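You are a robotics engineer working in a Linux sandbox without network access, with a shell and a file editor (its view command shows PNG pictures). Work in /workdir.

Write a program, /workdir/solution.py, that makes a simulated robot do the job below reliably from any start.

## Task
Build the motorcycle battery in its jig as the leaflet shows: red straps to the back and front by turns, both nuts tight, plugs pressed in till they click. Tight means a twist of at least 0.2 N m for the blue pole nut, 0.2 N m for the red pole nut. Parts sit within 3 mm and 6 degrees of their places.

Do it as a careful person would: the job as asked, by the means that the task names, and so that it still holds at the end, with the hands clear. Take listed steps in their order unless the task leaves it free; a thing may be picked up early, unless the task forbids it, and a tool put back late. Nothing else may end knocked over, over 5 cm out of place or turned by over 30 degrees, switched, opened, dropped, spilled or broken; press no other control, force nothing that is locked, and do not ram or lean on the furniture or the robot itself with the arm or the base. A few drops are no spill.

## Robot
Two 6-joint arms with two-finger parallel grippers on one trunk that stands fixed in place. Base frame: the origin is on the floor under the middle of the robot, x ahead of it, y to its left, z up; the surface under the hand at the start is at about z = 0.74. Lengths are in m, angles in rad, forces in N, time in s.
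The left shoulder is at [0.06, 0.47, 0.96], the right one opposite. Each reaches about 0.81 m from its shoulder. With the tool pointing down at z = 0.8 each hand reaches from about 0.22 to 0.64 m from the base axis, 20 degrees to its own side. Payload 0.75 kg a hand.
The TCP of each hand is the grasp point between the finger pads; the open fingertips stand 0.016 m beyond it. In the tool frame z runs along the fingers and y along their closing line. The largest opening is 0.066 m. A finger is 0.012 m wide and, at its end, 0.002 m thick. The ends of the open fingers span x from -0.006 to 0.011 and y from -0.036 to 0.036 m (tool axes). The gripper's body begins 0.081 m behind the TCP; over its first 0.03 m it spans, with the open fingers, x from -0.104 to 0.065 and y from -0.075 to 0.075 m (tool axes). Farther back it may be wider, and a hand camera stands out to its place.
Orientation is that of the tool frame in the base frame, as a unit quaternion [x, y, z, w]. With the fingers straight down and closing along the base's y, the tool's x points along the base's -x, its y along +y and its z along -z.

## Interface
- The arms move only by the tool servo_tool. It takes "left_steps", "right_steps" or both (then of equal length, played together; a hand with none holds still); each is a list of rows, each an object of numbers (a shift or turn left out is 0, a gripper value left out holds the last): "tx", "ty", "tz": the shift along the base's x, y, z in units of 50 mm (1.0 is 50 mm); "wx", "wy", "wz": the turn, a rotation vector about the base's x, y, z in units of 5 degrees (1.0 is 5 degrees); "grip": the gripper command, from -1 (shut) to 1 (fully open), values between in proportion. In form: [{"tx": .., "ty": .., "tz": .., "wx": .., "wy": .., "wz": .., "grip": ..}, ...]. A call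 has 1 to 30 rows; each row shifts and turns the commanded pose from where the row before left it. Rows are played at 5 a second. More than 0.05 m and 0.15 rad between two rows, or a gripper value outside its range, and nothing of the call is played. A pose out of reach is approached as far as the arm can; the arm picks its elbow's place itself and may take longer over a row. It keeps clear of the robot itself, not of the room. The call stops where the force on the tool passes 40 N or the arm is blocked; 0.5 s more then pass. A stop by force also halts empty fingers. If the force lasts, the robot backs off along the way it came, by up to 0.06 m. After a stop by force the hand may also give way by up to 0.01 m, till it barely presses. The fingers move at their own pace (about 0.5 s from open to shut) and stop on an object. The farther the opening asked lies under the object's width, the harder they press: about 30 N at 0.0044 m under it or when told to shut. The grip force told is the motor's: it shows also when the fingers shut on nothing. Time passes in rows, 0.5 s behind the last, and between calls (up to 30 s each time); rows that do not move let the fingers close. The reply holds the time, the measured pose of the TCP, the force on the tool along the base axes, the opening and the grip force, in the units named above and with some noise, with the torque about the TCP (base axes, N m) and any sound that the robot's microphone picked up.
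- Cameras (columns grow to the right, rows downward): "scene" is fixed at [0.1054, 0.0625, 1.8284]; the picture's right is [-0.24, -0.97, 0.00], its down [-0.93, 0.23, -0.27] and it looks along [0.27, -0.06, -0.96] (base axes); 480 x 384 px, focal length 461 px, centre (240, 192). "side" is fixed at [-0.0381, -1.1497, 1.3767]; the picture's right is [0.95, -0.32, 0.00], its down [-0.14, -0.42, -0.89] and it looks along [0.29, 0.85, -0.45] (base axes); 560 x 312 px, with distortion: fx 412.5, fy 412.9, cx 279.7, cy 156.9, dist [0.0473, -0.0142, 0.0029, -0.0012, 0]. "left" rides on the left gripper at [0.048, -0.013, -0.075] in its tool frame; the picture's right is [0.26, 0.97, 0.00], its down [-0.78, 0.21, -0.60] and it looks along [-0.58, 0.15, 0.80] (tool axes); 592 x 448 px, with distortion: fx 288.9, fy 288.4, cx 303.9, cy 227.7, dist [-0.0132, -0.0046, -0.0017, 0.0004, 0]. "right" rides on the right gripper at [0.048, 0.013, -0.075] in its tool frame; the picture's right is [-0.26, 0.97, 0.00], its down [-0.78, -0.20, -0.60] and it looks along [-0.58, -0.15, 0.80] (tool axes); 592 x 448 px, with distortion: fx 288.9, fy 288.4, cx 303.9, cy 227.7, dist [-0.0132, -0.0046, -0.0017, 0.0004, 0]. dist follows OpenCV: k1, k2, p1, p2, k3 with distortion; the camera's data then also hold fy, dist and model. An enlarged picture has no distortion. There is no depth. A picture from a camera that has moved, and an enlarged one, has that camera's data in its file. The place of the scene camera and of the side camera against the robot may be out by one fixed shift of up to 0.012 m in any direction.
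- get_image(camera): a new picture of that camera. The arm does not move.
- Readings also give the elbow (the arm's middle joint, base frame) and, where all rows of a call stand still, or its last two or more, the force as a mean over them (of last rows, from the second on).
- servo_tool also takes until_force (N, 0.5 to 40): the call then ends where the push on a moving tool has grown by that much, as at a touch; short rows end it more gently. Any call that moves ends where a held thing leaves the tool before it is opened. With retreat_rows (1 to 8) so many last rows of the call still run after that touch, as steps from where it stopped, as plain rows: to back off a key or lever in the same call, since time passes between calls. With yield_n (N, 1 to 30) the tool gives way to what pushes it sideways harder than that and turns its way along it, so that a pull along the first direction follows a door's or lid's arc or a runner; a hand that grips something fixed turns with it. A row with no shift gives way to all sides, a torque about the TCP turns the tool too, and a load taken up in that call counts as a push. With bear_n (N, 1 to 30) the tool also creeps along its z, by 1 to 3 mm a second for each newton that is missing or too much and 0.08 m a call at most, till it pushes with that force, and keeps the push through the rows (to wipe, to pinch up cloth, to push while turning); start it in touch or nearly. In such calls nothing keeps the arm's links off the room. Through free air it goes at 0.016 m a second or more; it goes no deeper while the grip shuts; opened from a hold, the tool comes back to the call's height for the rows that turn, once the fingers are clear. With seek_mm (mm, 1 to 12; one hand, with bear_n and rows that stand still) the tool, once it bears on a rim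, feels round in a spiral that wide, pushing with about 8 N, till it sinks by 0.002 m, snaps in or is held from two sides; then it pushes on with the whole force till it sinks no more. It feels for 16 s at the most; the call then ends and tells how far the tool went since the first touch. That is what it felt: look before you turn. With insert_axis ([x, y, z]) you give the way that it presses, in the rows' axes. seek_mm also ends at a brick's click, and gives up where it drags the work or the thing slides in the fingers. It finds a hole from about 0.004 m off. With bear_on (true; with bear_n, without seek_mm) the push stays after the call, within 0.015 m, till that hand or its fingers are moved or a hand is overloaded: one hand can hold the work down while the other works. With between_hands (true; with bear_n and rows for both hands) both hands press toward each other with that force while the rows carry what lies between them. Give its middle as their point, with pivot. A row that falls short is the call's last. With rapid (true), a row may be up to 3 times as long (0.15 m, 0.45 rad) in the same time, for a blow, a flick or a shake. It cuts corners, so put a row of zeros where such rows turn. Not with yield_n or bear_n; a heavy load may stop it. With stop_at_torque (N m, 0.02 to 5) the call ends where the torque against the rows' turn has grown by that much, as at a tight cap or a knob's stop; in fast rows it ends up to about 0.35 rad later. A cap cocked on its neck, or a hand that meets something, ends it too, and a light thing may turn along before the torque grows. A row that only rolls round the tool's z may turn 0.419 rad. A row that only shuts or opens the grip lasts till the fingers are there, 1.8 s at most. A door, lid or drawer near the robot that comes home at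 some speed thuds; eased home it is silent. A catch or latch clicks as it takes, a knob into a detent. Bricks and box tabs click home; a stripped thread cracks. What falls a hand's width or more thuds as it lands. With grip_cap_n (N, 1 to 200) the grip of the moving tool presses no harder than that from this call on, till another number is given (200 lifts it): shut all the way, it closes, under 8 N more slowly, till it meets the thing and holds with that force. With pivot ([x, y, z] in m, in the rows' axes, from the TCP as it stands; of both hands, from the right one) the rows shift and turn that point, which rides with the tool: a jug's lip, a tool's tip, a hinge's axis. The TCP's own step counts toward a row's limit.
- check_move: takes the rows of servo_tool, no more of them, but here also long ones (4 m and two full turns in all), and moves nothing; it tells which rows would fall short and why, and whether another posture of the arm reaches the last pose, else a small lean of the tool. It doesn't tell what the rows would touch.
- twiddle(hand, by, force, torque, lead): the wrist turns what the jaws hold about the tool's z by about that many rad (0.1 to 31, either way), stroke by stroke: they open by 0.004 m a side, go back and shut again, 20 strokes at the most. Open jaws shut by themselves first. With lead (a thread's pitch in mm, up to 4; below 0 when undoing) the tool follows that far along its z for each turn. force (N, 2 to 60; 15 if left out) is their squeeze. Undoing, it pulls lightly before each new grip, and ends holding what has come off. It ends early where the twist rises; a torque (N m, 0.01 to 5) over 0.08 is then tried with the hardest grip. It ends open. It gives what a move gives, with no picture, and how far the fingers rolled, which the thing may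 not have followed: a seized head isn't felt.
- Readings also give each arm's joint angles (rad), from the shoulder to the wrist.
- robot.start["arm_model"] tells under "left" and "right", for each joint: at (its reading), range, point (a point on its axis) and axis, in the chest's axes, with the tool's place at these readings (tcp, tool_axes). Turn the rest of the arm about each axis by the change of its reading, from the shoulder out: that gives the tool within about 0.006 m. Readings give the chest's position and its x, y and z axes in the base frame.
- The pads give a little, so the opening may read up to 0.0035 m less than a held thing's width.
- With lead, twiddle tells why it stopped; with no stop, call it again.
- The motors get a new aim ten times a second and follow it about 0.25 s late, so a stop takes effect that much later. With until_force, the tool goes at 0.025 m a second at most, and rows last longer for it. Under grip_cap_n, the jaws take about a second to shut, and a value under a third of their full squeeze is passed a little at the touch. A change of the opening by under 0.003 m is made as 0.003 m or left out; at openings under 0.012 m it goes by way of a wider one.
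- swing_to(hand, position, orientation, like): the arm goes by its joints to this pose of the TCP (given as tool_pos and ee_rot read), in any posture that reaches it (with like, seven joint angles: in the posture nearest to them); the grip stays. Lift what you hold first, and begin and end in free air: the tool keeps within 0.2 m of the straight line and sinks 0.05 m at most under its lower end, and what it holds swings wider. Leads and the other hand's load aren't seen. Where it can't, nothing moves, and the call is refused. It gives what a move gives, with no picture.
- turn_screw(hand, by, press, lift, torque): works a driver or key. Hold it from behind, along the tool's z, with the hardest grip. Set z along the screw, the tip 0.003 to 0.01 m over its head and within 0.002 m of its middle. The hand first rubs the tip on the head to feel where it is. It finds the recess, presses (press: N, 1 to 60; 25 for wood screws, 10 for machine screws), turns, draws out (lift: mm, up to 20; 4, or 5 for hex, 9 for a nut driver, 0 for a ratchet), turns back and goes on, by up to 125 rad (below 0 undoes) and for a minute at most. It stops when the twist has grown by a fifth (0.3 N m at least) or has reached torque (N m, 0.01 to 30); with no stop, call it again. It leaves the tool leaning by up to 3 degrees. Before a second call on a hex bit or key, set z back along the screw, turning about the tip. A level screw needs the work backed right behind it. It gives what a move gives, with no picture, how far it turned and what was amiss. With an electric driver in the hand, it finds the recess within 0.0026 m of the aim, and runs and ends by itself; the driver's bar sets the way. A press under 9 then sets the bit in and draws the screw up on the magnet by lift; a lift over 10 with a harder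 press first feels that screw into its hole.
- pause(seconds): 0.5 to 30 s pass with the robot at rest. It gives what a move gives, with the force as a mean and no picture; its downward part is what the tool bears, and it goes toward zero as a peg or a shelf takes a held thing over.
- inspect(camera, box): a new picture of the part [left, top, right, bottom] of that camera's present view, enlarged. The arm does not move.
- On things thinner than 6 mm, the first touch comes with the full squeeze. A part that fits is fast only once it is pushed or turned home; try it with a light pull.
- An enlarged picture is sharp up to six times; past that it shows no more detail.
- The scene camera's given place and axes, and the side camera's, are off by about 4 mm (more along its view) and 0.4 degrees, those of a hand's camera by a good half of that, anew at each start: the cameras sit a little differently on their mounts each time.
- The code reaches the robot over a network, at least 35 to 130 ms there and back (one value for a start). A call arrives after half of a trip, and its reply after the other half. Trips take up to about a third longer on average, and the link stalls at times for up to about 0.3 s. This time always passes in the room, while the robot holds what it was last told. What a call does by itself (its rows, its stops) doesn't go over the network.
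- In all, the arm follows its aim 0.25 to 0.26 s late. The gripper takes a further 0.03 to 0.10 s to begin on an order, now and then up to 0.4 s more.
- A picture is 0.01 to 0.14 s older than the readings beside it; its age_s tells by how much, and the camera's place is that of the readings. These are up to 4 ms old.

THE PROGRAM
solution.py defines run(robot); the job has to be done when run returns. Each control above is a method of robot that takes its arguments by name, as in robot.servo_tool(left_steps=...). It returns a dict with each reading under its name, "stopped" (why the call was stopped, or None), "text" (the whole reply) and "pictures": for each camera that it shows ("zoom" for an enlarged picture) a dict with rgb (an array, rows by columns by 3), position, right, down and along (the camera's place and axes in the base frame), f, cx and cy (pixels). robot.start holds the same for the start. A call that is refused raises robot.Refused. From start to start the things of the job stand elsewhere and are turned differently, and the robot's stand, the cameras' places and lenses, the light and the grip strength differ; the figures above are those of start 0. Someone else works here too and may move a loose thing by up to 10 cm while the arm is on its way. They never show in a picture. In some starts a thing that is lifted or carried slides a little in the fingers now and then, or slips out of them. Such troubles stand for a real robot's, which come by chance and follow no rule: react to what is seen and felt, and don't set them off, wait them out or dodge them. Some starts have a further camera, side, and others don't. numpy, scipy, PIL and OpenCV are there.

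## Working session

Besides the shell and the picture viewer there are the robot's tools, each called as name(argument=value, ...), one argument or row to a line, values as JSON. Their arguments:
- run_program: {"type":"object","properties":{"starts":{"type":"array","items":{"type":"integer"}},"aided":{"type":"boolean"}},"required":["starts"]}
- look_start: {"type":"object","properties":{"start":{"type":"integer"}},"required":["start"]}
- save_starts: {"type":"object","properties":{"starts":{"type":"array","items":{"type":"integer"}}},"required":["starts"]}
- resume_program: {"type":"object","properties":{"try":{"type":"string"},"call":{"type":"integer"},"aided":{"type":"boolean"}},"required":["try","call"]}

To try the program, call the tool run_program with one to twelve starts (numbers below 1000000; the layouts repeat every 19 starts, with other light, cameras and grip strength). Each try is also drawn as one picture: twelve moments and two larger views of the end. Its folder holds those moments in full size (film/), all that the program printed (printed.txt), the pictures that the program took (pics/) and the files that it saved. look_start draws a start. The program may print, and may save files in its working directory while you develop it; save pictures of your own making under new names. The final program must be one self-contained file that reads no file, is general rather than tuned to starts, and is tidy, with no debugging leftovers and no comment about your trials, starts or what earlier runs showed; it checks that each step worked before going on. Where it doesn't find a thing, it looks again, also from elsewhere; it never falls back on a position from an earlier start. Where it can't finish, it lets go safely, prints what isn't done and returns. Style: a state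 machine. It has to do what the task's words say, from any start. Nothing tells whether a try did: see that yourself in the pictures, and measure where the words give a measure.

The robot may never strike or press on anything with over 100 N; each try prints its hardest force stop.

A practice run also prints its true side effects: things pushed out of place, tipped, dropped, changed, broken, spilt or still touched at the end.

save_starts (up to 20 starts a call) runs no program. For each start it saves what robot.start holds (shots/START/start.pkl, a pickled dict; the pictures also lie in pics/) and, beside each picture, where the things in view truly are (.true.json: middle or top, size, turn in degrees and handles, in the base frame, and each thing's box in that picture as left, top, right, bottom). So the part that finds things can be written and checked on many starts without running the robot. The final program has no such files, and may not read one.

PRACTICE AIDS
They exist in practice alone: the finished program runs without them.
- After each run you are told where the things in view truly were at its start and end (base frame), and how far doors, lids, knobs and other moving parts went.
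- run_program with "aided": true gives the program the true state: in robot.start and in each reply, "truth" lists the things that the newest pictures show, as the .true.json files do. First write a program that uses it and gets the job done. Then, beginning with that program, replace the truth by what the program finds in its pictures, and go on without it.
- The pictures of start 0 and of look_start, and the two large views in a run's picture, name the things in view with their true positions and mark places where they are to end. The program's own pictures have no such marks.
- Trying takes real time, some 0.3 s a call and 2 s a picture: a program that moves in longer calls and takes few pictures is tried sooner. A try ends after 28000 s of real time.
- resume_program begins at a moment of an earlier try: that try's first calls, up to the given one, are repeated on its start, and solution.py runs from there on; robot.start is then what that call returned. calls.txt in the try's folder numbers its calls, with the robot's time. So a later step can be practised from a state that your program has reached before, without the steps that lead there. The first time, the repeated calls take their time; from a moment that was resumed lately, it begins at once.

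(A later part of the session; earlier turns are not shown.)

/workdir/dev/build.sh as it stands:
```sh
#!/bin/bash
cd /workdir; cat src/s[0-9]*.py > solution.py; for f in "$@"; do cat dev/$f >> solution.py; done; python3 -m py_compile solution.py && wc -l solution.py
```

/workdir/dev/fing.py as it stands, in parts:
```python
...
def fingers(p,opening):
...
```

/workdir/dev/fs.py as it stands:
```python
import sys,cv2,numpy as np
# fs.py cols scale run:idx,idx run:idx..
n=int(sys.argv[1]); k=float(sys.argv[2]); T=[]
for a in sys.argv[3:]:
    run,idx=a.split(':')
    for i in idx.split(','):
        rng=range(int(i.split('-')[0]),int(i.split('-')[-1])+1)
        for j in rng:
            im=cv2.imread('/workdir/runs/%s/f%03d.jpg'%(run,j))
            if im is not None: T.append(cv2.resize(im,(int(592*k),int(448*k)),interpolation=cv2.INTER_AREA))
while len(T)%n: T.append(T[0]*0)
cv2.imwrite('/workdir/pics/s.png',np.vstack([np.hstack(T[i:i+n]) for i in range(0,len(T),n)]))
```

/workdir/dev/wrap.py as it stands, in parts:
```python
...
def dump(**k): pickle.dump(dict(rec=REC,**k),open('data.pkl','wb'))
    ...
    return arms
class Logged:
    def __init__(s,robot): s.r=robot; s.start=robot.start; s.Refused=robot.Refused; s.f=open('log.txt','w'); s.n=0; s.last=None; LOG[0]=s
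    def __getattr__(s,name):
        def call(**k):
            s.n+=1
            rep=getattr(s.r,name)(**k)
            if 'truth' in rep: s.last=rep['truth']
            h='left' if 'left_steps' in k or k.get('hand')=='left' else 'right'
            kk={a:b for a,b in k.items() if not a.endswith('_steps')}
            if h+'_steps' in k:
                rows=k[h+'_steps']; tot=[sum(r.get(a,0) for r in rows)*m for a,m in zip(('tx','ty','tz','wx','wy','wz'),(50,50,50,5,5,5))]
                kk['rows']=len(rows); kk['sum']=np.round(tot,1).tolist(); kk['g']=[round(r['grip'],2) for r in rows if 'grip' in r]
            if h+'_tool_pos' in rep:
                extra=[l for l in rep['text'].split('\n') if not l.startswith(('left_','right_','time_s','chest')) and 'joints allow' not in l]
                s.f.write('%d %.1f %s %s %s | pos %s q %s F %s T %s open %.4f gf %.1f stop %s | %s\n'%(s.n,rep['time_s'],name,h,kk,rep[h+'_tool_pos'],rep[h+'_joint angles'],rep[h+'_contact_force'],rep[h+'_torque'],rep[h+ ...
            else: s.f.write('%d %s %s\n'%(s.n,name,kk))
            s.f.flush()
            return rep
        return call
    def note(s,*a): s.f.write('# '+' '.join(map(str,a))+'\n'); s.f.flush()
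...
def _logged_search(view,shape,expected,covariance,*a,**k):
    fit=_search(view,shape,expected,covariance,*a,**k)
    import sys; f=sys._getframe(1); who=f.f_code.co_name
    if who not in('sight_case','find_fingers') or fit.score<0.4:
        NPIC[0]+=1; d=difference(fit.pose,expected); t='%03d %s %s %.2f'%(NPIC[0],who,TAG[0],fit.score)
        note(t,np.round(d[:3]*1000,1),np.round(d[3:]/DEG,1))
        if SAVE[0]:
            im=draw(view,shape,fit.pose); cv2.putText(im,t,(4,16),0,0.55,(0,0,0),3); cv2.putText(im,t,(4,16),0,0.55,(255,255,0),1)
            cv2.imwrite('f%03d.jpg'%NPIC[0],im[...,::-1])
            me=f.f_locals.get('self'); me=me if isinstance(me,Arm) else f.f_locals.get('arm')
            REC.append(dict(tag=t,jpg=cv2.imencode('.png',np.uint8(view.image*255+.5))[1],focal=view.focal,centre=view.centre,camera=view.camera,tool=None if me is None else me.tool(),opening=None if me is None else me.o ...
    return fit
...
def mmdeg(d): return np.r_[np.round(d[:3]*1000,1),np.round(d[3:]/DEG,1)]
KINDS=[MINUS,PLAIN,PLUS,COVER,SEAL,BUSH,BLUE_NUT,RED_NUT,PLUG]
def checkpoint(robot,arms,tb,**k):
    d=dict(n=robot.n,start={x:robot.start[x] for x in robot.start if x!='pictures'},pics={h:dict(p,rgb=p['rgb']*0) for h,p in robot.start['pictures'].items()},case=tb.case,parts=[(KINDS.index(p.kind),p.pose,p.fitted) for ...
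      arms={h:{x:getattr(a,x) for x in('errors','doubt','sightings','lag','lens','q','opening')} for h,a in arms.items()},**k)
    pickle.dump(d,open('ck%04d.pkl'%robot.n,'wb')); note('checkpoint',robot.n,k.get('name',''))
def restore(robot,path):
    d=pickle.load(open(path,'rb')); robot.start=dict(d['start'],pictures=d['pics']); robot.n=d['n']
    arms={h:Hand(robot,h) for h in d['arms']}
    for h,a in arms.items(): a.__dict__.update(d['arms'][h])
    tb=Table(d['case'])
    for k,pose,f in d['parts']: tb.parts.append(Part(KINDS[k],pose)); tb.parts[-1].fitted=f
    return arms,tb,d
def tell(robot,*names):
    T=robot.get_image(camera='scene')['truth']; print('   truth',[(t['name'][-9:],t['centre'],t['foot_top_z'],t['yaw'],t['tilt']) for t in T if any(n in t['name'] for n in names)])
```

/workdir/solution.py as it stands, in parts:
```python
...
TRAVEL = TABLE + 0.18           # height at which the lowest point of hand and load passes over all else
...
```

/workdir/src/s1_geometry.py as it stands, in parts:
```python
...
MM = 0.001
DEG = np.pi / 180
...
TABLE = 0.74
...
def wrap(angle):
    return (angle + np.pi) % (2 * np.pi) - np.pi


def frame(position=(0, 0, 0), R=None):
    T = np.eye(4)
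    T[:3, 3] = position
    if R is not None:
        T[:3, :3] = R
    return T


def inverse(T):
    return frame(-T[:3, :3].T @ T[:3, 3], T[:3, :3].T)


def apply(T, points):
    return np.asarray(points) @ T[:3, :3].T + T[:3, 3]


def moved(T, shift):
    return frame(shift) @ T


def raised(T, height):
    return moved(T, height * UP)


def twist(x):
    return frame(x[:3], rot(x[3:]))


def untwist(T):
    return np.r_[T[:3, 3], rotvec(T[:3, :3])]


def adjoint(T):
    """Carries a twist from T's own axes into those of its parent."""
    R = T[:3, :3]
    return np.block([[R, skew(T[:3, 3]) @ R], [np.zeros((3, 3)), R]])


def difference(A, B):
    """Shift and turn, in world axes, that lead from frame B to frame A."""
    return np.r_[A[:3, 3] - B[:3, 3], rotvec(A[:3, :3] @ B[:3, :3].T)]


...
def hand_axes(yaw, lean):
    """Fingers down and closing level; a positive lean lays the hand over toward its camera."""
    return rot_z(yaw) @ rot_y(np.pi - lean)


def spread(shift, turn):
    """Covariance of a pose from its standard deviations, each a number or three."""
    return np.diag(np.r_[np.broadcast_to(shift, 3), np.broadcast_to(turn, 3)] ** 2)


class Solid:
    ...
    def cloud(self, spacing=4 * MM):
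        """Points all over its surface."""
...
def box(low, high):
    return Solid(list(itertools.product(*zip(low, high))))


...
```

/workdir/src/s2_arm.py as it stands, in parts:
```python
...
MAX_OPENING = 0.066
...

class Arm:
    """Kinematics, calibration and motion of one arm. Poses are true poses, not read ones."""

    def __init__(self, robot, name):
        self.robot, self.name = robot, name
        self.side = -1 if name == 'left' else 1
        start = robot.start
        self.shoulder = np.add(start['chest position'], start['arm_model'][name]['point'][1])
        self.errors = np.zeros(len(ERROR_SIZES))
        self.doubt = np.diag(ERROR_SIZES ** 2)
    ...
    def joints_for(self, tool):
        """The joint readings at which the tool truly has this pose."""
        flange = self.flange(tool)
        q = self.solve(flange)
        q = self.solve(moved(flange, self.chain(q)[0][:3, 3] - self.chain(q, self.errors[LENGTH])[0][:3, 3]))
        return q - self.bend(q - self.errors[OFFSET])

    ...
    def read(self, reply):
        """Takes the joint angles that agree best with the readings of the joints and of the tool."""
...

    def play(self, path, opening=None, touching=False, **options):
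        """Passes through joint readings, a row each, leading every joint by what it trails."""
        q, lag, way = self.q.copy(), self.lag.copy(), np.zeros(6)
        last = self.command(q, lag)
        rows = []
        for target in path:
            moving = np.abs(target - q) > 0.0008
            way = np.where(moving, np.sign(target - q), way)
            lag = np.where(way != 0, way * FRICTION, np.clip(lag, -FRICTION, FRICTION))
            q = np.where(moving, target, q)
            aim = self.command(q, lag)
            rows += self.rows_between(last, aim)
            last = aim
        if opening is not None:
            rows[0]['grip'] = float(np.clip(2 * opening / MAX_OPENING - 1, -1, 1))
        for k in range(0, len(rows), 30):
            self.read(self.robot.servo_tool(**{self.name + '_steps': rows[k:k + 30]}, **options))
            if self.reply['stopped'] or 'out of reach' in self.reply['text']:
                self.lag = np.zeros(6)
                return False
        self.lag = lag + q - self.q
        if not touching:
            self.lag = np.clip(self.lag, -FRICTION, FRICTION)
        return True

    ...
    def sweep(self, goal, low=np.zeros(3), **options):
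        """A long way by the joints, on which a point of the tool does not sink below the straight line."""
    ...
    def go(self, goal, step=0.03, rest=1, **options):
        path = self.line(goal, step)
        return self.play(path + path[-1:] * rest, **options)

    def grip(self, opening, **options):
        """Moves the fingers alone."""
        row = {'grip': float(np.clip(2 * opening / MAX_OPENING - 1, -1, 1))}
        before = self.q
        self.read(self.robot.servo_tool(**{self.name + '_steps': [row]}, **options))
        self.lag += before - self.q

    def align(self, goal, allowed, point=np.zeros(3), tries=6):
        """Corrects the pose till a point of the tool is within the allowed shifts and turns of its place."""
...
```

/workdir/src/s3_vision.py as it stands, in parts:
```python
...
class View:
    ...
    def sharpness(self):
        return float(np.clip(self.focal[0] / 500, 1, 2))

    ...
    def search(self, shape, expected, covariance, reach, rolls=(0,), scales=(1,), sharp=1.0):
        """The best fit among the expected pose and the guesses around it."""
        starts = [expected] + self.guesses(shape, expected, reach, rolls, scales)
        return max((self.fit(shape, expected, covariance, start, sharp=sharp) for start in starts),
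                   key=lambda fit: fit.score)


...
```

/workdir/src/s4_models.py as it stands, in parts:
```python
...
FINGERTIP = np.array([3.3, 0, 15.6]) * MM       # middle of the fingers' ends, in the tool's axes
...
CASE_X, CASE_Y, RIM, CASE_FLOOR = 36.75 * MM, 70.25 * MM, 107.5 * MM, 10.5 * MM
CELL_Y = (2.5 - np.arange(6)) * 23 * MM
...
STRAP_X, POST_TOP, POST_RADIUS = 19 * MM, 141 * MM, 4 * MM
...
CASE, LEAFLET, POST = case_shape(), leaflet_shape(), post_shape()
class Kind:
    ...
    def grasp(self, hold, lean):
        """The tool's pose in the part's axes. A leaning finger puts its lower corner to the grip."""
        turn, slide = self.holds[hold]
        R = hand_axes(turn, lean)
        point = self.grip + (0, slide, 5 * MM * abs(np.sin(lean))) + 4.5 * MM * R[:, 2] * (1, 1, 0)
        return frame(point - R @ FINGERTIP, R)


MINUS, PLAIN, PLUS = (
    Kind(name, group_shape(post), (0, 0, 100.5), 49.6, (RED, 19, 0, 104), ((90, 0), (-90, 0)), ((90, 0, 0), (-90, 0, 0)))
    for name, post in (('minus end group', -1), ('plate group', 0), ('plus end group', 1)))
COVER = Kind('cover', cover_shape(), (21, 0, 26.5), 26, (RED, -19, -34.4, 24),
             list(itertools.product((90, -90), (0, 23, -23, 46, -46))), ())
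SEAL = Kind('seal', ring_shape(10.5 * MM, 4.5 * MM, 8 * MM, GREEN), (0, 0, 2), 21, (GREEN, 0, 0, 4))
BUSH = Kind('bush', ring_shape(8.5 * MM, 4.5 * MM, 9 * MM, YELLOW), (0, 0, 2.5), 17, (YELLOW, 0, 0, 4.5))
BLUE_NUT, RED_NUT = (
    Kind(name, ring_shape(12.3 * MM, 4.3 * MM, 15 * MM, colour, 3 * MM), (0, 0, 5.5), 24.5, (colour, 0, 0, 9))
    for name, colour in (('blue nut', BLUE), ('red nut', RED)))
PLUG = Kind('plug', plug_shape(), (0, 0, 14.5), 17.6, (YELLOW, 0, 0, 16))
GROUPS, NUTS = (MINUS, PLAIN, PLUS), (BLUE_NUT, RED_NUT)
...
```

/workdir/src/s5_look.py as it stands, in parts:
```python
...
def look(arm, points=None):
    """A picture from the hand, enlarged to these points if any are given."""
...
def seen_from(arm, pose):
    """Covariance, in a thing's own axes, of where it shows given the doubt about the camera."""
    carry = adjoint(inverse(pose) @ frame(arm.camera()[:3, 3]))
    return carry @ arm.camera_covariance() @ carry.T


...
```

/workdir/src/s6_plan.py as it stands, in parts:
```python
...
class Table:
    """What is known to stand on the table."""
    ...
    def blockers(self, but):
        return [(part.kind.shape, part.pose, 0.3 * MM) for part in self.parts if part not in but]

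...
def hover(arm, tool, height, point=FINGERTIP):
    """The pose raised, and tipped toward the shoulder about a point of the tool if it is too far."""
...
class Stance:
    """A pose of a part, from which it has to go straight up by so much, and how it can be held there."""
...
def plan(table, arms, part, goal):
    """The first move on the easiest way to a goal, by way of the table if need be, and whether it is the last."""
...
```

```bash
cd /workdir; python3 - <<'EOF'
p='src/s2_arm.py'; s=open(p).read()
s=s.replace('''class Arm:
    """Kinematics''','''class Lost(Exception):
    """The part is no longer between the fingers."""


class Arm:
    """Kinematics''')
s=s.replace('''            self.read(self.robot.servo_tool(**{self.name + '_steps': rows[k:k + 30]}, **options))
            if self.reply['stopped'] or 'out of reach' in self.reply['text']:
                self.lag = np.zeros(6)
                return False
''','''            if not self.servo(rows[k:k + 30], **options):
                return False
''')
s=s.replace('''    def play(self, path''','''    def servo(self, rows, **options):
        """Tells whether all rows were played."""
        self.read(self.robot.servo_tool(**{self.name + '_steps': rows}, **options))
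        if not self.reply['stopped'] and 'out of reach' not in self.reply['text']:
            return True
        self.lag = np.zeros(6)
        if 'left the tool' in self.reply['text']:
            raise Lost
        return False

    def play(self, path''')
s=s.replace('''        self.read(self.robot.servo_tool(**{self.name + '_steps': [row]}, **options))
        self.lag''','''        self.servo([row], **options)
        self.lag''')
open(p,'w').write(s)
p='dev/wrap.py'; s=open(p).read()
s=s.replace("KINDS=[MINUS,PLAIN,PLUS,COVER,SEAL,BUSH,BLUE_NUT,RED_NUT,PLUG]","KL=[MINUS,PLAIN,PLUS,COVER,SEAL,BUSH,BLUE_NUT,RED_NUT,PLUG]").replace("KINDS.index","KL.index").replace("KINDS[k]","KL[k]")
s=s.replace("tb=Table(d['case'])","tb=Table(d['case'],d.get('leaflet',d['case']@frame((.17,0,0)))); tb.fixed=d.get('fixed',tb.fixed)").replace("case=tb.case,parts","case=tb.case,leaflet=tb.leaflet,fixed=tb.fixed,parts")
s=s.replace("rep['stopped'],' '.join(extra)[:500]))","'-' if not rep['stopped'] else 'STOP',short(' '.join(extra))))").replace("class Logged:","""def short(t):
    import re
    for a,b in(('the force on the tool changed by as much as was asked','force'),("; the commanded pose now lies on the row's line, as far along as the tool got",''),(r' \\((left|right) hand\\)','')): t=re.sub(a,b,t)
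    return t[:600]
class Logged:""")
open(p,'w').write(s)
EOF
cat > src/s7_skills.py <<'EOF'


# ---------------------------------------------------------------- handling parts

def allow(level, height, tilt=1.0, turn=1.0):
    return np.array([level * MM, level * MM, height * MM, tilt * DEG, tilt * DEG, turn * DEG])


def about(point, covariance):
    """A covariance given about a point, told about the origin."""
    carry = adjoint(frame(point))
    return carry @ covariance @ carry.T


def keep_turn(covariance):
    """A round part's turn about its own axis is not to be fitted."""
    covariance[5, :] = covariance[:, 5] = 0
    covariance[5, 5] = 1e-8
    return covariance


class Hand(Arm):
    """An arm with what it holds."""

    def __init__(self, robot, name):
        super().__init__(robot, name)
        self.part, self.hold = None, None       # hold: the part's pose in the tool's axes

    def foot(self):
        return FINGERTIP if self.part is None else self.hold[:3, 3]

    def held_pose(self):
        return self.tool() @ self.hold

    def height_over(self, tool):
        return apply(self.tool(), self.foot())[2] - apply(tool, self.foot())[2]

    def upright_path(self, tool, start, end, step=0.025):
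        heights = np.linspace(start, end, int(abs(end - start) / step) + 2)[1:]
        return [self.joints_for(hover(self, tool, h, self.foot())) for h in heights]

    def rise(self):
        tool = self.tool()
        height = TRAVEL - apply(tool, self.foot())[2]
        if height > 0.005:
            self.play(self.upright_path(tool, 0, height))

    def approach(self, tool, height):
        """Goes over the top of everything to a height above a pose."""
        self.rise()
        top = max(height, TRAVEL - apply(tool, self.foot())[2])
        self.sweep(hover(self, tool, top, self.foot()), self.foot())
        if top > height:
            path = self.upright_path(tool, top, height)
            self.play(path + path[-1:] * 2)

    def park(self):
        self.rise()
        self.sweep(frame((0.25, -0.42 * self.side, 1.03), hand_axes(0, 0)))

    def lower(self, tool, end, force, step=2.5 * MM):
        """Goes down toward a height above a pose till something pushes back; gives the height reached."""
        self.play(self.upright_path(tool, self.height_over(tool), end, step), touching=True, until_force=force)
        return self.height_over(tool)

    def view_of(self, table, shape, pose, but, spare=6 * MM):
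        low, high = shape.rows[:, :3].min(0) - spare, shape.rows[:, :3].max(0) + spare
        view = look(self, apply(pose, box(low, high).points))
        view.blockers += table.blockers([self.part] + but)
        if self.part:
            view.blockers.append((self.part.kind.shape, self.held_pose(), 0.5 * MM))
        return view

    def locate(self, table, part):
        """Finds a part anew close to where it is thought to be."""
        kind = part.kind
        view = self.view_of(table, kind.shape, part.pose, [part], 10 * MM)
        level = adjoint(frame(kind.grip, part.pose[:3, :3].T))
        covariance = level @ spread(np.array([4, 4, 1]) * MM, np.array([0.5, 0.5, 4]) * DEG) @ level.T
        scale = view.scale(apply(part.pose, kind.grip))
        return view.search(kind.shape, part.pose, keep_turn(covariance) if kind.round else covariance,
                           8 * MM * scale, sharp=view.sharpness())

    def inspect_hold(self):
        """Measures how the part sits in the fingers."""
        kind, pose = self.part.kind, self.held_pose()
        view = look(self, apply(pose, kind.shape.rows[:, :3]) + np.array([-4, 4])[:, None, None] * MM)
        carry = adjoint(inverse(self.hold) @ frame(FINGERTIP))
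        covariance = carry @ spread(np.array([1.5, 0.5, 1]) * MM, np.array([1, 3, 1.5]) * DEG) @ carry.T
        fit = view.search(kind.shape, pose, keep_turn(covariance) if kind.round else covariance,
                          3 * MM * view.scale(pose[:3, 3]), sharp=view.sharpness())
        if fit.score > 0.4:
            self.hold = inverse(self.tool()) @ fit.pose
        return fit.score

    def reach_down(self, tool):
        """Brings the open fingers around a part."""
        self.go(raised(tool, 0.015), 0.01)
        self.align(raised(tool, 0.015), allow(2, 4, 2, 2), FINGERTIP, 2)
        self.lower(tool, 0, 6, 4 * MM)
        self.align(tool, allow(1.5, 1.2, 2, 2), FINGERTIP, 3)

    def close_on(self, part, grasp):
        """Shuts the fingers, which centre the part, and tells whether they have it."""
        kind = part.kind
        self.grip(0, grip_cap_n=SQUEEZE[0] if kind is SEAL else 200)
        if not kind.width - 7 * MM < self.opening < kind.width + 3 * MM:
            return False
        slip = untwist(frame(-FINGERTIP) @ inverse(self.tool()) @ part.pose @ grasp @ frame(FINGERTIP))
        self.part = part
        self.hold = frame(FINGERTIP) @ twist(slip * (1, 0, 1, 0, 1, 0)) @ frame(-FINGERTIP) @ inverse(grasp)
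        return True

    def release(self):
        part, self.part = self.part, None
        part.pose = self.held_pose()
        self.grip(min(part.kind.width + 6 * MM, MAX_OPENING))
        self.play(self.upright_path(self.tool(), 0, 0.04, 0.008))
SQUEEZE=[10]
EOF
cat > dev/x7.py <<'EOF'
def slant(g): return round(np.arctan2(g[2,0],-g[2,2])/DEG)
def fetch(robot,arms,tb,k,seat,entry,rel,only=None):
    case=tb.case; target=case@seat; TAG[0]=k.name
    p=min([p for p in tb.parts if p.kind is k and not p.fitted],key=lambda p:np.linalg.norm((p.pose-target)[:2,3]))
    while True:
        m,last=plan(tb,only or list(arms.values()),p,Stance(tb,p,raised(target,rel),entry-rel+.005,6*MM)); L=m.arm
        print(TAG[0],L.name,'lean',slant(m.grasp),'cost',round(m.cost,1),last,m.target[:3,3])
        for a in arms.values():
            if a is not L and abs(a.tool()[1,3]+.42*a.side)>.03: a.park()
        L.grip(min(k.width+12*MM,MAX_OPENING)); L.approach(p.pose@m.grasp,0.035); f=L.locate(tb,p); assert f.score>.4; p.pose=f.pose
        L.reach_down(p.pose@m.grasp); e=mmdeg(difference(L.tool(),p.pose@m.grasp)); ok=L.close_on(p,m.grasp); print('   took',e,ok,L.opening)
        L.play(L.upright_path(L.tool(),0,0.04,0.01)); L.rise()
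        if last: break
        L.approach(m.target@inverse(L.hold),0.03); s=L.inspect_hold(); print('   hold',round(s,2),mmdeg(untwist(m.grasp@L.hold))); tool=m.target@inverse(L.hold)
        L.go(raised(tool,.008),0.005); L.align(raised(tool,.008),allow(2,3,1,5),L.foot(),3); h=L.lower(tool,-.005,4,1.5*MM); print('   set down',mmdeg(difference(L.held_pose(),m.target)),bool(L.reply['stopped']))
        L.release(); p.pose=m.target; f=L.locate(tb,p); print('   seen',round(f.score,2),mmdeg(difference(f.pose,p.pose))); p.pose=f.pose
    target=raised(m.target,-rel)
    L.approach(target@inverse(L.hold),entry+0.02); s=L.inspect_hold(); print('   hold',round(s,2),mmdeg(untwist(m.grasp@L.hold)))
    if k is PLUG: pose=[q for q in tb.parts if q.kind is COVER][0].pose; shape=COVER.shape; cov=seen_from(L,pose)+spread((.001,.001,.0005),(.003,.003,.01))
    else: pose=case@frame((seat[0,3],seat[1,3],CASE_FLOOR+POST_TOP)); shape=POST; cov=spread((.002,.002,.0007),.001)
    v=L.view_of(tb,shape,pose,[q for q in tb.parts if q.kind in GROUPS or q.kind is COVER and k is PLUG])
    f=v.search(shape,pose,cov,4*MM*v.scale(pose[:3,3]),sharp=v.sharpness()); print('   target',round(f.score,2),mmdeg(difference(f.pose,pose)))
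    tgt=f.pose@inverse(pose)@target if f.score>0.4 else target
    return L,p,m,tgt
def snap(L,tag,pts):
    v=look(L,pts); NPIC[0]+=1; im=np.uint8(v.image*255); t='%03d %s'%(NPIC[0],tag); cv2.putText(im,t,(4,16),0,0.55,(0,0,0),3); cv2.putText(im,t,(4,16),0,0.55,(255,255,0),1); cv2.imwrite('f%03d.jpg'%NPIC[0],im[...,::-1]); return v
def text(L): return short(' '.join(l for l in L.reply['text'].split('\n') if not l.startswith(('left_','right_','time_s','chest')) and 'joints allow' not in l))
def seek(L,n,mm=4):
    L.servo([{'tz':0.0}]*3,bear_n=n,seek_mm=mm,insert_axis=[0,0,-1]); L.lag=np.zeros(6)
EOF
cat > dev/x9.py <<'EOF'
def run(robot):
    robot=Logged(robot); arms,tb,d=restore(robot,sorted(__import__('glob').glob('/workdir/runs/018_start1/ck*.pkl'))[-1]); case=tb.case
    seals=[p for p in tb.parts if p.kind is SEAL]; a,b=sorted(seals,key=lambda p:p.pose[1,3]); a.pose=case@frame((-STRAP_X,CELL_Y[5],.125)); b.fitted=False; b.pose=frame((.234,-.235,TABLE))
    for p in tb.parts:
        if p.kind is PLUG: tb.fixed=np.r_[tb.fixed,apply(p.pose,TRAY_SOCKET.cloud())]
    try:
        entry=.0185
        L,p,m,tgt=fetch(robot,arms,tb,BUSH,frame((-STRAP_X,CELL_Y[5],.133)),entry,.006)
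        for off in((2.5,0),(0,-3),(-2,2)):
            tool=moved(tgt,np.r_[off,0]*MM)@inverse(L.hold)
            L.go(raised(tool,entry+.005),0.005); L.align(raised(tool,entry+.005),allow(.6,3,1.5,3),L.foot(),3)
            h=L.lower(tool,entry-.012,5); print('   lowered',mmdeg(difference(L.held_pose(),tgt)),text(L))
            if h>entry-.004: t0=L.reply['time_s']; seek(L,6); print('   seek',round(L.reply['time_s']-t0,1),mmdeg(difference(L.held_pose(),tgt)),text(L),L.force)
            if off!=(-2,2): L.go(raised(L.tool(),entry+.006-L.height_over(tool)),.005); L.inspect_hold(); print('   hold',mmdeg(untwist(m.grasp@L.hold)))
        L.release(); p.fitted=True; p.pose=tgt; f=L.locate(tb,p); print('   seen',round(f.score,2),mmdeg(difference(f.pose,tgt))); p.pose=f.pose
        tell(robot,'bush'); checkpoint(robot,arms,tb)
    finally: dump()
EOF
ls runs/018_start1/ck*; dev/build.sh wrap.py x7.py x9.py
```

```text
runs/018_start1/ck0250.pkl
runs/018_start1/ck0287.pkl
runs/018_start1/ck0314.pkl
1324 solution.py
```

resume_program(
  try="018_start1",
  call=314,
  aided=true,
)

```text
start 1: the program ran to its end; ended at 617 s after 37 calls; force stops 0; side effects: none; picture: runs/021_start1/film.png
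truly, at the start (base frame, m): minus end group middle [0.39, 0.402, 0.816], turned -90.0 degrees; small plate group middle [0.39, 0.51, 0.8], turned -90.0 degrees; small plate group middle [0.39, 0.33, 0.8], turned -90.0 degrees; small plate group middle [0.39, 0.438, 0.8], turned -90.0 degrees; small plate group middle [0.39, 0.366, 0.8], turned -90.0 degrees; plus end group middle [0.39, 0.474, 0.816], turned 90.0 degrees; small battery cover middle [0.44, -0.093, 0.758], turned 110.0 degrees; post seal middle [0.463, -0.219, 0.744], turned -83.0 degrees; terminal bush middle [0.35, -0.344, 0.744], turned 19.0 degrees; post seal middle [0.238, -0.145, 0.744], turned -172.0 degrees; terminal bush middle [0.31, 0.114, 0.744], turned -156.0 degrees; blue pole nut middle [0.338, -0.092, 0.747], turned -84.0 degrees; red pole nut middle [0.24, -0.031, 0.747], turned -63.0 degrees; filler plug middle [0.294, -0.213, 0.759], turned -90.0 degrees; filler plug middle [0.33, -0.213, 0.759], turned -90.0 degrees; filler plug middle [0.366, -0.213, 0.759], turned -90.0 degrees
truly, at the end (base frame, m): minus end group middle [0.412, 0.197, 0.822], turned -90.0 degrees; small plate group middle [0.411, 0.128, 0.806], turned 90.0 degrees; plus end group middle [0.41, 0.082, 0.822], turned 90.0 degrees; small battery cover middle [0.411, 0.14, 0.86], turned -90.0 degrees; post seal middle [0.391, 0.083, 0.87], turned -143.0 degrees; terminal bush middle [0.391, 0.082, 0.878], turned -31.0 degrees; post seal middle [0.234, -0.235, 0.744], turned -160.0 degrees; terminal bush middle [0.392, 0.197, 0.87], turned -44.0 degrees; blue pole nut middle [0.338, -0.092, 0.747], turned -84.0 degrees; red pole nut middle [0.24, -0.031, 0.747], turned -63.0 degrees; filler plug middle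 [0.294, -0.213, 0.759], turned -90.0 degrees; filler plug middle [0.33, -0.213, 0.759], turned -90.0 degrees; filler plug middle [0.366, -0.213, 0.759], turned -90.0 degrees; filler plug middle [0.294, -0.247, 0.759], turned -90.0 degrees; filler plug middle [0.33, -0.247, 0.759], turned -90.0 degrees; filler plug middle [0.366, -0.247, 0.759], turned -90.0 degrees
bush right lean -25 cost 1.3 True [0.391  0.0825 0.879 ]
   took [ 0.5  0.6 -0.3  0.1  0.2  0. ] True 0.0159
   hold 0.73 [ 0.  -0.2  1.1  0.1 -0.1  0. ]
   target 0.78 [ 0.5  0.5  0.1  0.   0.  -0. ]
   lowered [ 1.7 -1.9 19.5 -0.5  0.2  0.2] stopped in row 3: force
   seek 17.4 [ 0.3  0.6  6.3  0.5 -0.5 -0.2] the right tool went since the first touch: [-0.0024, -0.0002, -0.0131] stopped in row 3: it sank and bears again, or is held from two sides; the commanded pose is now the measured one [0.8 1.1 0.2]
   hold [-0.4 -0.2  1.2  0.1  2.4  0. ]
   lowered [ 0.  -4.4 19.4  0.2  0.2 -0.3] stopped in row 6: force
   seek 7.1 [-0.1  2.   5.1  0.4 -0.3 -0.3] the right tool went since the first touch: [-0.001, 0.0049, -0.0142] stopped in row 3: it sank and bears again, or is held from two sides; the commanded pose is now the measured one [0.4 1.  0.3]
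   hold [-0.8 -0.2  1.4  0.1  4.7  0. ]
   lowered [-1.3  2.1 19.5  0.4 -0.3  0. ] stopped in row 6: force
   seek 10.4 [ 0.   2.6  6.4  0.3 -0.7 -0.4] the right tool went since the first touch: [0.0011, -0.0005, -0.0131] stopped in row 3: it sank and bears again, or is held from two sides; the commanded pose is now the measured one [-1.2 -0.9  3.1]
   seen 0.54 [-0.   0.2  0.1 -0.   0.  -0. ]
   truth [('inal bush', [0.391, 0.082, 0.878], [0.874, 0.883], -31.0, 0), ('inal bush', [0.392, 0.197, 0.87], [0.866, 0.875], -44.0, 0)]
```

```bash
cd /workdir; python3 - <<'EOF'
p='dev/wrap.py'; s=open(p).read()
s=s.replace("'lens','q','opening')} for h,a in arms.items()},**k)","'lens','q','opening','hold')} for h,a in arms.items()},held={h:None if a.part is None else tb.parts.index(a.part) for h,a in arms.items()},**k)")
s=s.replace("    return arms,tb,d\n","    for h,i in d.get('held',{}).items(): arms[h].part=None if i is None else tb.parts[i]\n    return arms,tb,d\n")
s+='''
def last_ck(run): return sorted(__import__('glob').glob('/workdir/runs/%s/ck*.pkl'%run))[-1]
'''
open(p,'w').write(s)
EOF
cat > dev/x9.py <<'EOF'
def run(robot):
    robot=Logged(robot); arms,tb,d=restore(robot,last_ck('021_start1')); case=tb.case
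    try:
        entry=.0095
        L,p,m,tgt=fetch(robot,arms,tb,RED_NUT,frame((-STRAP_X,CELL_Y[5],.142)),entry,.006)
        snap(L,'held',apply(L.held_pose(),box((-.02,-.02,-.03),(.02,.02,.02)).points))
        tool=tgt@inverse(L.hold)
        L.go(raised(tool,entry+.005),0.005); L.align(raised(tool,entry+.005),allow(.6,3,1.5,3),L.foot(),3); print(mmdeg(difference(L.held_pose(),tgt)))
        h=L.lower(tool,entry-.012,5); print('   lowered',mmdeg(difference(L.held_pose(),tgt)),text(L))
        snap(L,'lowered',apply(L.held_pose(),box((-.02,-.02,-.02),(.02,.02,.02)).points)); tell(robot,'red')
        checkpoint(robot,arms,tb,tgt=tgt)
        seek(L,6); print('   seek',mmdeg(difference(L.held_pose(),tgt)),text(L),L.force)
        snap(L,'sought',apply(L.held_pose(),box((-.02,-.02,-.02),(.02,.02,.02)).points)); tell(robot,'red')
        checkpoint(robot,arms,tb,tgt=tgt)
        L.release(); p.fitted=True; f=L.locate(tb,p); print('   seen',round(f.score,2),mmdeg(difference(f.pose,tgt))); p.pose=f.pose
        tell(robot,'red'); checkpoint(robot,arms,tb,tgt=tgt)
    finally: dump()
EOF
ls runs/021_start1/ck*; dev/build.sh wrap.py x7.py x9.py
```

```text
runs/021_start1/ck0351.pkl
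1327 solution.py
```

resume_program(
  try="021_start1",
  call=351,
  aided=true,
)

```text
start 1: the program ran to its end; ended at 674 s after 28 calls; force stops 0; side effects: none; picture: runs/022_start1/film.png
truly, at the start (base frame, m): minus end group middle [0.39, 0.402, 0.816], turned -90.0 degrees; small plate group middle [0.39, 0.51, 0.8], turned -90.0 degrees; small plate group middle [0.39, 0.33, 0.8], turned -90.0 degrees; small plate group middle [0.39, 0.438, 0.8], turned -90.0 degrees; small plate group middle [0.39, 0.366, 0.8], turned -90.0 degrees; plus end group middle [0.39, 0.474, 0.816], turned 90.0 degrees; small battery cover middle [0.44, -0.093, 0.758], turned 110.0 degrees; post seal middle [0.463, -0.219, 0.744], turned -83.0 degrees; terminal bush middle [0.35, -0.344, 0.744], turned 19.0 degrees; post seal middle [0.238, -0.145, 0.744], turned -172.0 degrees; terminal bush middle [0.31, 0.114, 0.744], turned -156.0 degrees; blue pole nut middle [0.338, -0.092, 0.747], turned -84.0 degrees; red pole nut middle [0.24, -0.031, 0.747], turned -63.0 degrees; filler plug middle [0.294, -0.213, 0.759], turned -90.0 degrees; filler plug middle [0.33, -0.213, 0.759], turned -90.0 degrees; filler plug middle [0.366, -0.213, 0.759], turned -90.0 degrees
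truly, at the end (base frame, m): minus end group middle [0.411, 0.196, 0.822], turned -90.0 degrees; plus end group middle [0.41, 0.082, 0.822], turned 90.0 degrees; small battery cover middle [0.41, 0.14, 0.86], turned -90.0 degrees; post seal middle [0.391, 0.082, 0.87], turned -143.0 degrees; terminal bush middle [0.392, 0.082, 0.878], turned -33.0 degrees; post seal middle [0.234, -0.235, 0.744], turned -160.0 degrees; terminal bush middle [0.392, 0.196, 0.87], turned -43.0 degrees; blue pole nut middle [0.338, -0.092, 0.747], turned -84.0 degrees; red pole nut middle [0.391, 0.082, 0.898], turned 115.0 degrees; filler plug middle [0.294, -0.213, 0.759], turned -90.0 degrees; filler plug middle [0.33, -0.213, 0.759], turned -90.0 degrees; filler plug middle [0.366, -0.213, 0.759], turned -90.0 degrees; filler plug middle [0.294, -0.247, 0.759], turned -90.0 degrees; filler plug middle [0.33, -0.247, 0.759], turned -90.0 degrees; filler plug middle [0.366, -0.247, 0.759], turned -90.0 degrees; small battery case middle [0.41, 0.139, 0.798], turned -90.0 degrees
red nut left lean -10 cost 0.2 True [0.391  0.0825 0.888 ]
   took [-0.6  0.2  0.1  0.   0.2 -0.4] True 0.0229
   hold 0.61 [ 0.9 -0.5  0.  -0.9 -1.7  0. ]
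   target 0.64 [ 0.5  0.7 -0.  -0.  -0.  -0. ]
[ 0.5  0.3 14.  -0.   0.1 -0. ]
   lowered [ 0.9  0.1 11.   0.  -0.2 -0.1] stopped in row 5: force
   truth [(' pole nut', [0.393, 0.083, 0.9], [0.892, 0.908], 118.0, 1)]
   seek [-5.5  0.1  8.3 -0.4 -1.6  1.5] the left tool went since the first touch: [-0.0064, 0.0016, -0.0024] [ 4.2 -0.6  7.2]
   truth [(' pole nut', [0.386, 0.083, 0.898], [0.89, 0.906], 115.0, 2)]
   seen 0.41 [-0.7 -0.7  8.2 -0.4 -1.5  1.5]
   truth [(' pole nut', [0.391, 0.082, 0.898], [0.89, 0.905], 115.0, 0)]
```

```bash
cd /workdir; python3 dev/fs.py 4 0.8 022_start1:1-7; tail -14 runs/022_start1/log.txt | sed -e 's/q \[[^]]*\]//' | cut -c1-330
```

```text
370 653.4 servo_tool left {'until_force': 5, 'rows': 7, 'sum': [-2.4, -2.0, -17.3, -0.0, -0.1, -0.2], 'g': []} | pos [0.3911, 0.0808, 0.916]  F [0.4, 1.0, 1.0] T [-0.07, -0.04, 0.0] open 0.0227 gf 33.6 stop STOP | stopped in row 5: force
371 inspect {'camera': 'left', 'box': [164, 62, 427, 260]}
372 get_image {'camera': 'scene'}
# checkpoint 372 
373 670.9 servo_tool left {'bear_n': 6, 'seek_mm': 4, 'insert_axis': [0, 0, -1], 'rows': 3, 'sum': [0.0, 0.0, 0.0, 0.0, 0.0, 0.0], 'g': []} | pos [0.384, 0.0809, 0.9132]  F [4.2, -0.6, 7.2] T [0.12, 0.11, 0.02] open 0.0224 gf 33.0 stop - | the left tool went since the first touch: [-0.0064, 0.0016, -0.0024]
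374 inspect {'camera': 'left', 'box': [164, 62, 427, 260]}
375 get_image {'camera': 'scene'}
# checkpoint 375 
376 672.0 servo_tool left {'rows': 1, 'sum': [0, 0, 0, 0, 0, 0], 'g': [-0.08]} | pos [0.3749, 0.0752, 0.9084]  F [0.7, 1.1, 0.8] T [-0.05, -0.06, 0.0] open 0.0303 gf 0.2 stop - | 
377 673.8 servo_tool left {'rows': 6, 'sum': [-8.0, -5.1, 43.2, -0.8, 0.7, -0.9], 'g': []} | pos [0.3641, 0.0733, 0.9334]  F [0.1, 0.0, -1.0] T [-0.06, -0.05, 0.01] open 0.0303 gf 0.1 stop - | 
378 inspect {'camera': 'left', 'box': [194, 103, 414, 270]}
# 007 locate red nut 0.41 [ 4.9 -0.8 -0.1] [-0.  0. -0.]
379 get_image {'camera': 'scene'}
# checkpoint 379 
```

View /workdir/pics/s.png

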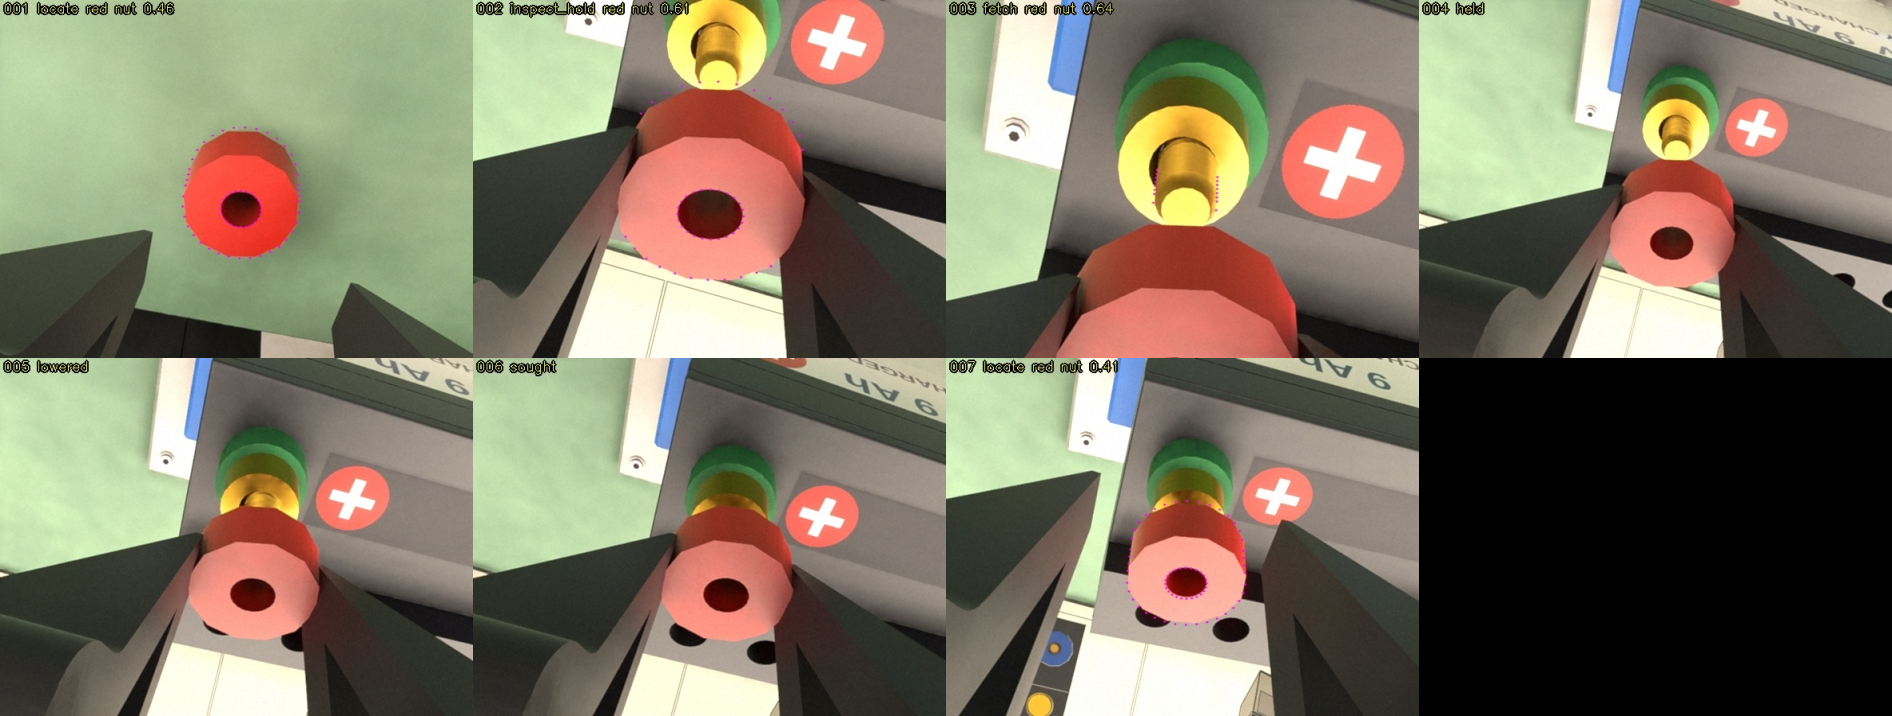

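```bash
cd /workdir; cat > dev/x9.py <<'EOF'
def run(robot):
    robot=Logged(robot); arms,tb,d=restore(robot,last_ck('022_start1')); case=tb.case; L=arms['left']; p=[p for p in tb.parts if p.kind is RED_NUT][0]
    try:
        tgt=d['tgt']; nut=frame(tgt[:3,3]+(0,0,.008)); yaw=np.arctan2(L.tool()[1,1],L.tool()[0,1])-np.pi/2
        tool=frame(nut[:3,3]+(0,0,.006+.0156),hand_axes(yaw,0)); L.grip(.034)
        L.go(raised(tool,.02),.01); L.align(raised(tool,.02),allow(1,3,1,5)); L.go(tool,.005); L.align(tool,allow(.7,1,1,5)); print(mmdeg(difference(L.tool(),tool)),L.q)
        checkpoint(robot,arms,tb,tgt=tgt,tool=tool)
        for k in range(8):
            t0=L.reply['time_s']; L.read(robot.twiddle(hand='left',by=6.28,force=15,lead=1.25)); print(round(L.reply['time_s']-t0,1),mmdeg(difference(L.tool(),tool)),text(L),L.opening); tell(robot,'red')
            if 'twist' in text(L): break
        snap(L,'after',apply(nut,box((-.02,-.02,-.02),(.02,.02,.02)).points))
        checkpoint(robot,arms,tb,tgt=tgt,tool=tool)
    finally: dump()
EOF
dev/build.sh wrap.py x7.py x9.py
```

```text
1323 solution.py
```

resume_program(
  try="022_start1",
  call=379,
  aided=true,
)

```text
start 1: the program ran to its end; ended at 931 s after 24 calls; force stops 0; side effects: none; picture: runs/023_start1/film.png
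truly, at the start (base frame, m): minus end group middle [0.39, 0.402, 0.816], turned -90.0 degrees; small plate group middle [0.39, 0.51, 0.8], turned -90.0 degrees; small plate group middle [0.39, 0.33, 0.8], turned -90.0 degrees; small plate group middle [0.39, 0.438, 0.8], turned -90.0 degrees; small plate group middle [0.39, 0.366, 0.8], turned -90.0 degrees; plus end group middle [0.39, 0.474, 0.816], turned 90.0 degrees; small battery cover middle [0.44, -0.093, 0.758], turned 110.0 degrees; post seal middle [0.463, -0.219, 0.744], turned -83.0 degrees; terminal bush middle [0.35, -0.344, 0.744], turned 19.0 degrees; post seal middle [0.238, -0.145, 0.744], turned -172.0 degrees; terminal bush middle [0.31, 0.114, 0.744], turned -156.0 degrees; blue pole nut middle [0.338, -0.092, 0.747], turned -84.0 degrees; red pole nut middle [0.24, -0.031, 0.747], turned -63.0 degrees; filler plug middle [0.294, -0.213, 0.759], turned -90.0 degrees; filler plug middle [0.33, -0.213, 0.759], turned -90.0 degrees; filler plug middle [0.366, -0.213, 0.759], turned -90.0 degrees
truly, at the end (base frame, m): minus end group middle [0.41, 0.197, 0.822], turned -91.0 degrees; plus end group middle [0.409, 0.082, 0.823], turned 89.0 degrees; small battery cover middle [0.41, 0.139, 0.86], turned -90.0 degrees; post seal middle [0.39, 0.083, 0.87], turned -7.0 degrees; terminal bush middle [0.39, 0.083, 0.878], turned 104.0 degrees; post seal middle [0.234, -0.235, 0.744], turned -160.0 degrees; terminal bush middle [0.391, 0.197, 0.87], turned -42.0 degrees; blue pole nut middle [0.338, -0.092, 0.747], turned -84.0 degrees; red pole nut middle [0.39, 0.083, 0.89], turned 1.0 degrees; filler plug middle [0.294, -0.213, 0.759], turned -90.0 degrees; filler plug middle [0.33, -0.213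, 0.759], turned -90.0 degrees; filler plug middle [0.366, -0.213, 0.759], turned -90.0 degrees; filler plug middle [0.294, -0.247, 0.759], turned -90.0 degrees; filler plug middle [0.33, -0.247, 0.759], turned -90.0 degrees; filler plug middle [0.366, -0.247, 0.759], turned -90.0 degrees; small battery case middle [0.41, 0.14, 0.798], turned -90.0 degrees
[-0.1 -0.6 -0.7  0.1  0.2  0.2] [0.8617 0.5807 1.2132 0.021  1.3282 0.9603]
25.0 [  -2.3    1.   -10.5    0.9    0.6 -178.3] fingers rolled: 6.283 strokes: 3 0.0556
   truth [(' pole nut', [0.39, 0.082, 0.897], [0.889, 0.904], 116.0, 0)]
28.2 [  -4.    -0.1  -13.5    1.1    0.3 -178.1] fingers rolled: 6.283 strokes: 3 0.0355
   truth [(' pole nut', [0.39, 0.082, 0.896], [0.888, 0.903], 117.0, 0)]
27.1 [  -2.8    0.7  -19.1    0.6    0.8 -176.6] fingers rolled: 6.283 strokes: 3 0.0355
   truth [(' pole nut', [0.39, 0.082, 0.894], [0.887, 0.902], 118.0, 0)]
26.6 [  -5.1    2.2  -24.6    0.2    1.1 -176. ] fingers rolled: 6.283 strokes: 3 0.0324
   truth [(' pole nut', [0.389, 0.082, 0.893], [0.886, 0.901], 117.0, 0)]
26.1 [  -2.6    2.8  -28.4    0.1    1.2 -175. ] fingers rolled: 6.283 strokes: 3 0.0309
   truth [(' pole nut', [0.39, 0.082, 0.892], [0.884, 0.899], 119.0, 0)]
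26.2 [  -4.9    1.4  -30.7   -0.1    0.9 -174.4] fingers rolled: 6.283 strokes: 3 0.0309
   truth [(' pole nut', [0.39, 0.084, 0.891], [0.883, 0.898], 119.0, 1)]
66.3 [ -1.1  -1.  -15.4  -0.4  -0.5  59.4] fingers rolled: 1.85 strokes: 4 stopped: it turns too hard, or the strokes slip, at about 0.28 N m 0.066
   truth [(' pole nut', [0.391, 0.082, 0.89], [0.883, 0.898], 4.0, 0)]
22.5 [ -3.4   2.2 -22.1  -0.2   0.8  72.1] fingers rolled: 0.785 strokes: 3 stopped: it turns too hard, or the strokes slip, at about 0.37 N m 0.0373
   truth [(' pole nut', [0.39, 0.083, 0.89], [0.883, 0.898], 1.0, 0)]
```

```bash
cd /workdir; ls runs/023_start1/ck*; cat > dev/x9.py <<'EOF'
def run(robot):
    robot=Logged(robot); arms,tb,d=restore(robot,sorted(__import__('glob').glob('/workdir/runs/023_start1/ck*.pkl'))[0]); case=tb.case; L=arms['left']; p=[p for p in tb.parts if p.kind is RED_NUT][0]
    try:
        tgt=d['tgt']; foot=tgt[:3,3]+(0,0,.008); yaw0=np.arctan2(L.tool()[1,1],L.tool()[0,1])-np.pi/2+L.q[5]*(-1)
        def tool(a,z): R=hand_axes(yaw0+a,0); return frame(foot+(0,0,z+.004)-R@(0.001,0,.0156),R)
        print([np.round(L.joints_for(tool(a,0))[5],2) for a in(-2.4,0,2.4)])
        def turn(a,b,z0,z1,step=.14,**o):
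            n=int(abs(b-a)/step)+1; return L.play([L.joints_for(tool(a+(b-a)*k/n,z0+(z1-z0)*k/n)) for k in range(1,n+1)],**o)
        a=L.q[5]; z=0
        for s in range(12):
            turn(a,2.4,z,z); L.align(tool(2.4,z),allow(1.2,1.5,2,5),FINGERTIP,2); e0=mmdeg(difference(L.tool(),tool(2.4,z)))
            L.grip(0,grip_cap_n=15); T0=L.torque[2]; q0=L.q[5]; op=L.opening
            ok=turn(2.4,-2.4,z,z-.00095,touching=True,stop_at_torque=0.2); a=2.4+L.q[5]-q0; z-=(2.4-a)/6.283*.00125
            print(s,e0[:3],op,'->',round(a,2),mmdeg(difference(L.tool(),tool(a,z)))[:3],L.force,T0,L.torque[2],L.reply['left_gripper_force'],text(L))
            if not ok: break
            L.grip(.033)
        tell(robot,'red'); checkpoint(robot,arms,tb,tgt=tgt)
        L.grip(.033); tell(robot,'red'); turn(a,a+1,z,z); a+=1
        for cap in(8,15,200):
            L.grip(0,grip_cap_n=cap); out=[]
            for k in range(10):
                L.read(robot.servo_tool(left_steps=[{'wz':-1.0},{'wz':0.},{'wz':0.}])); out.append((round(float(L.q[5]),3),round(float(L.torque[2]),2),round(L.opening*1000,1)))
                if text(L): print(text(L))
            print(cap,L.reply['left_gripper_force'],out); L.grip(.033); tell(robot,'red'); L.read(robot.servo_tool(left_steps=[{'wz':1.0}]*10))
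    finally: dump()
EOF
dev/build.sh wrap.py x7.py x9.py
```

```text
runs/023_start1/ck0386.pkl
runs/023_start1/ck0403.pkl
1335 solution.py
```

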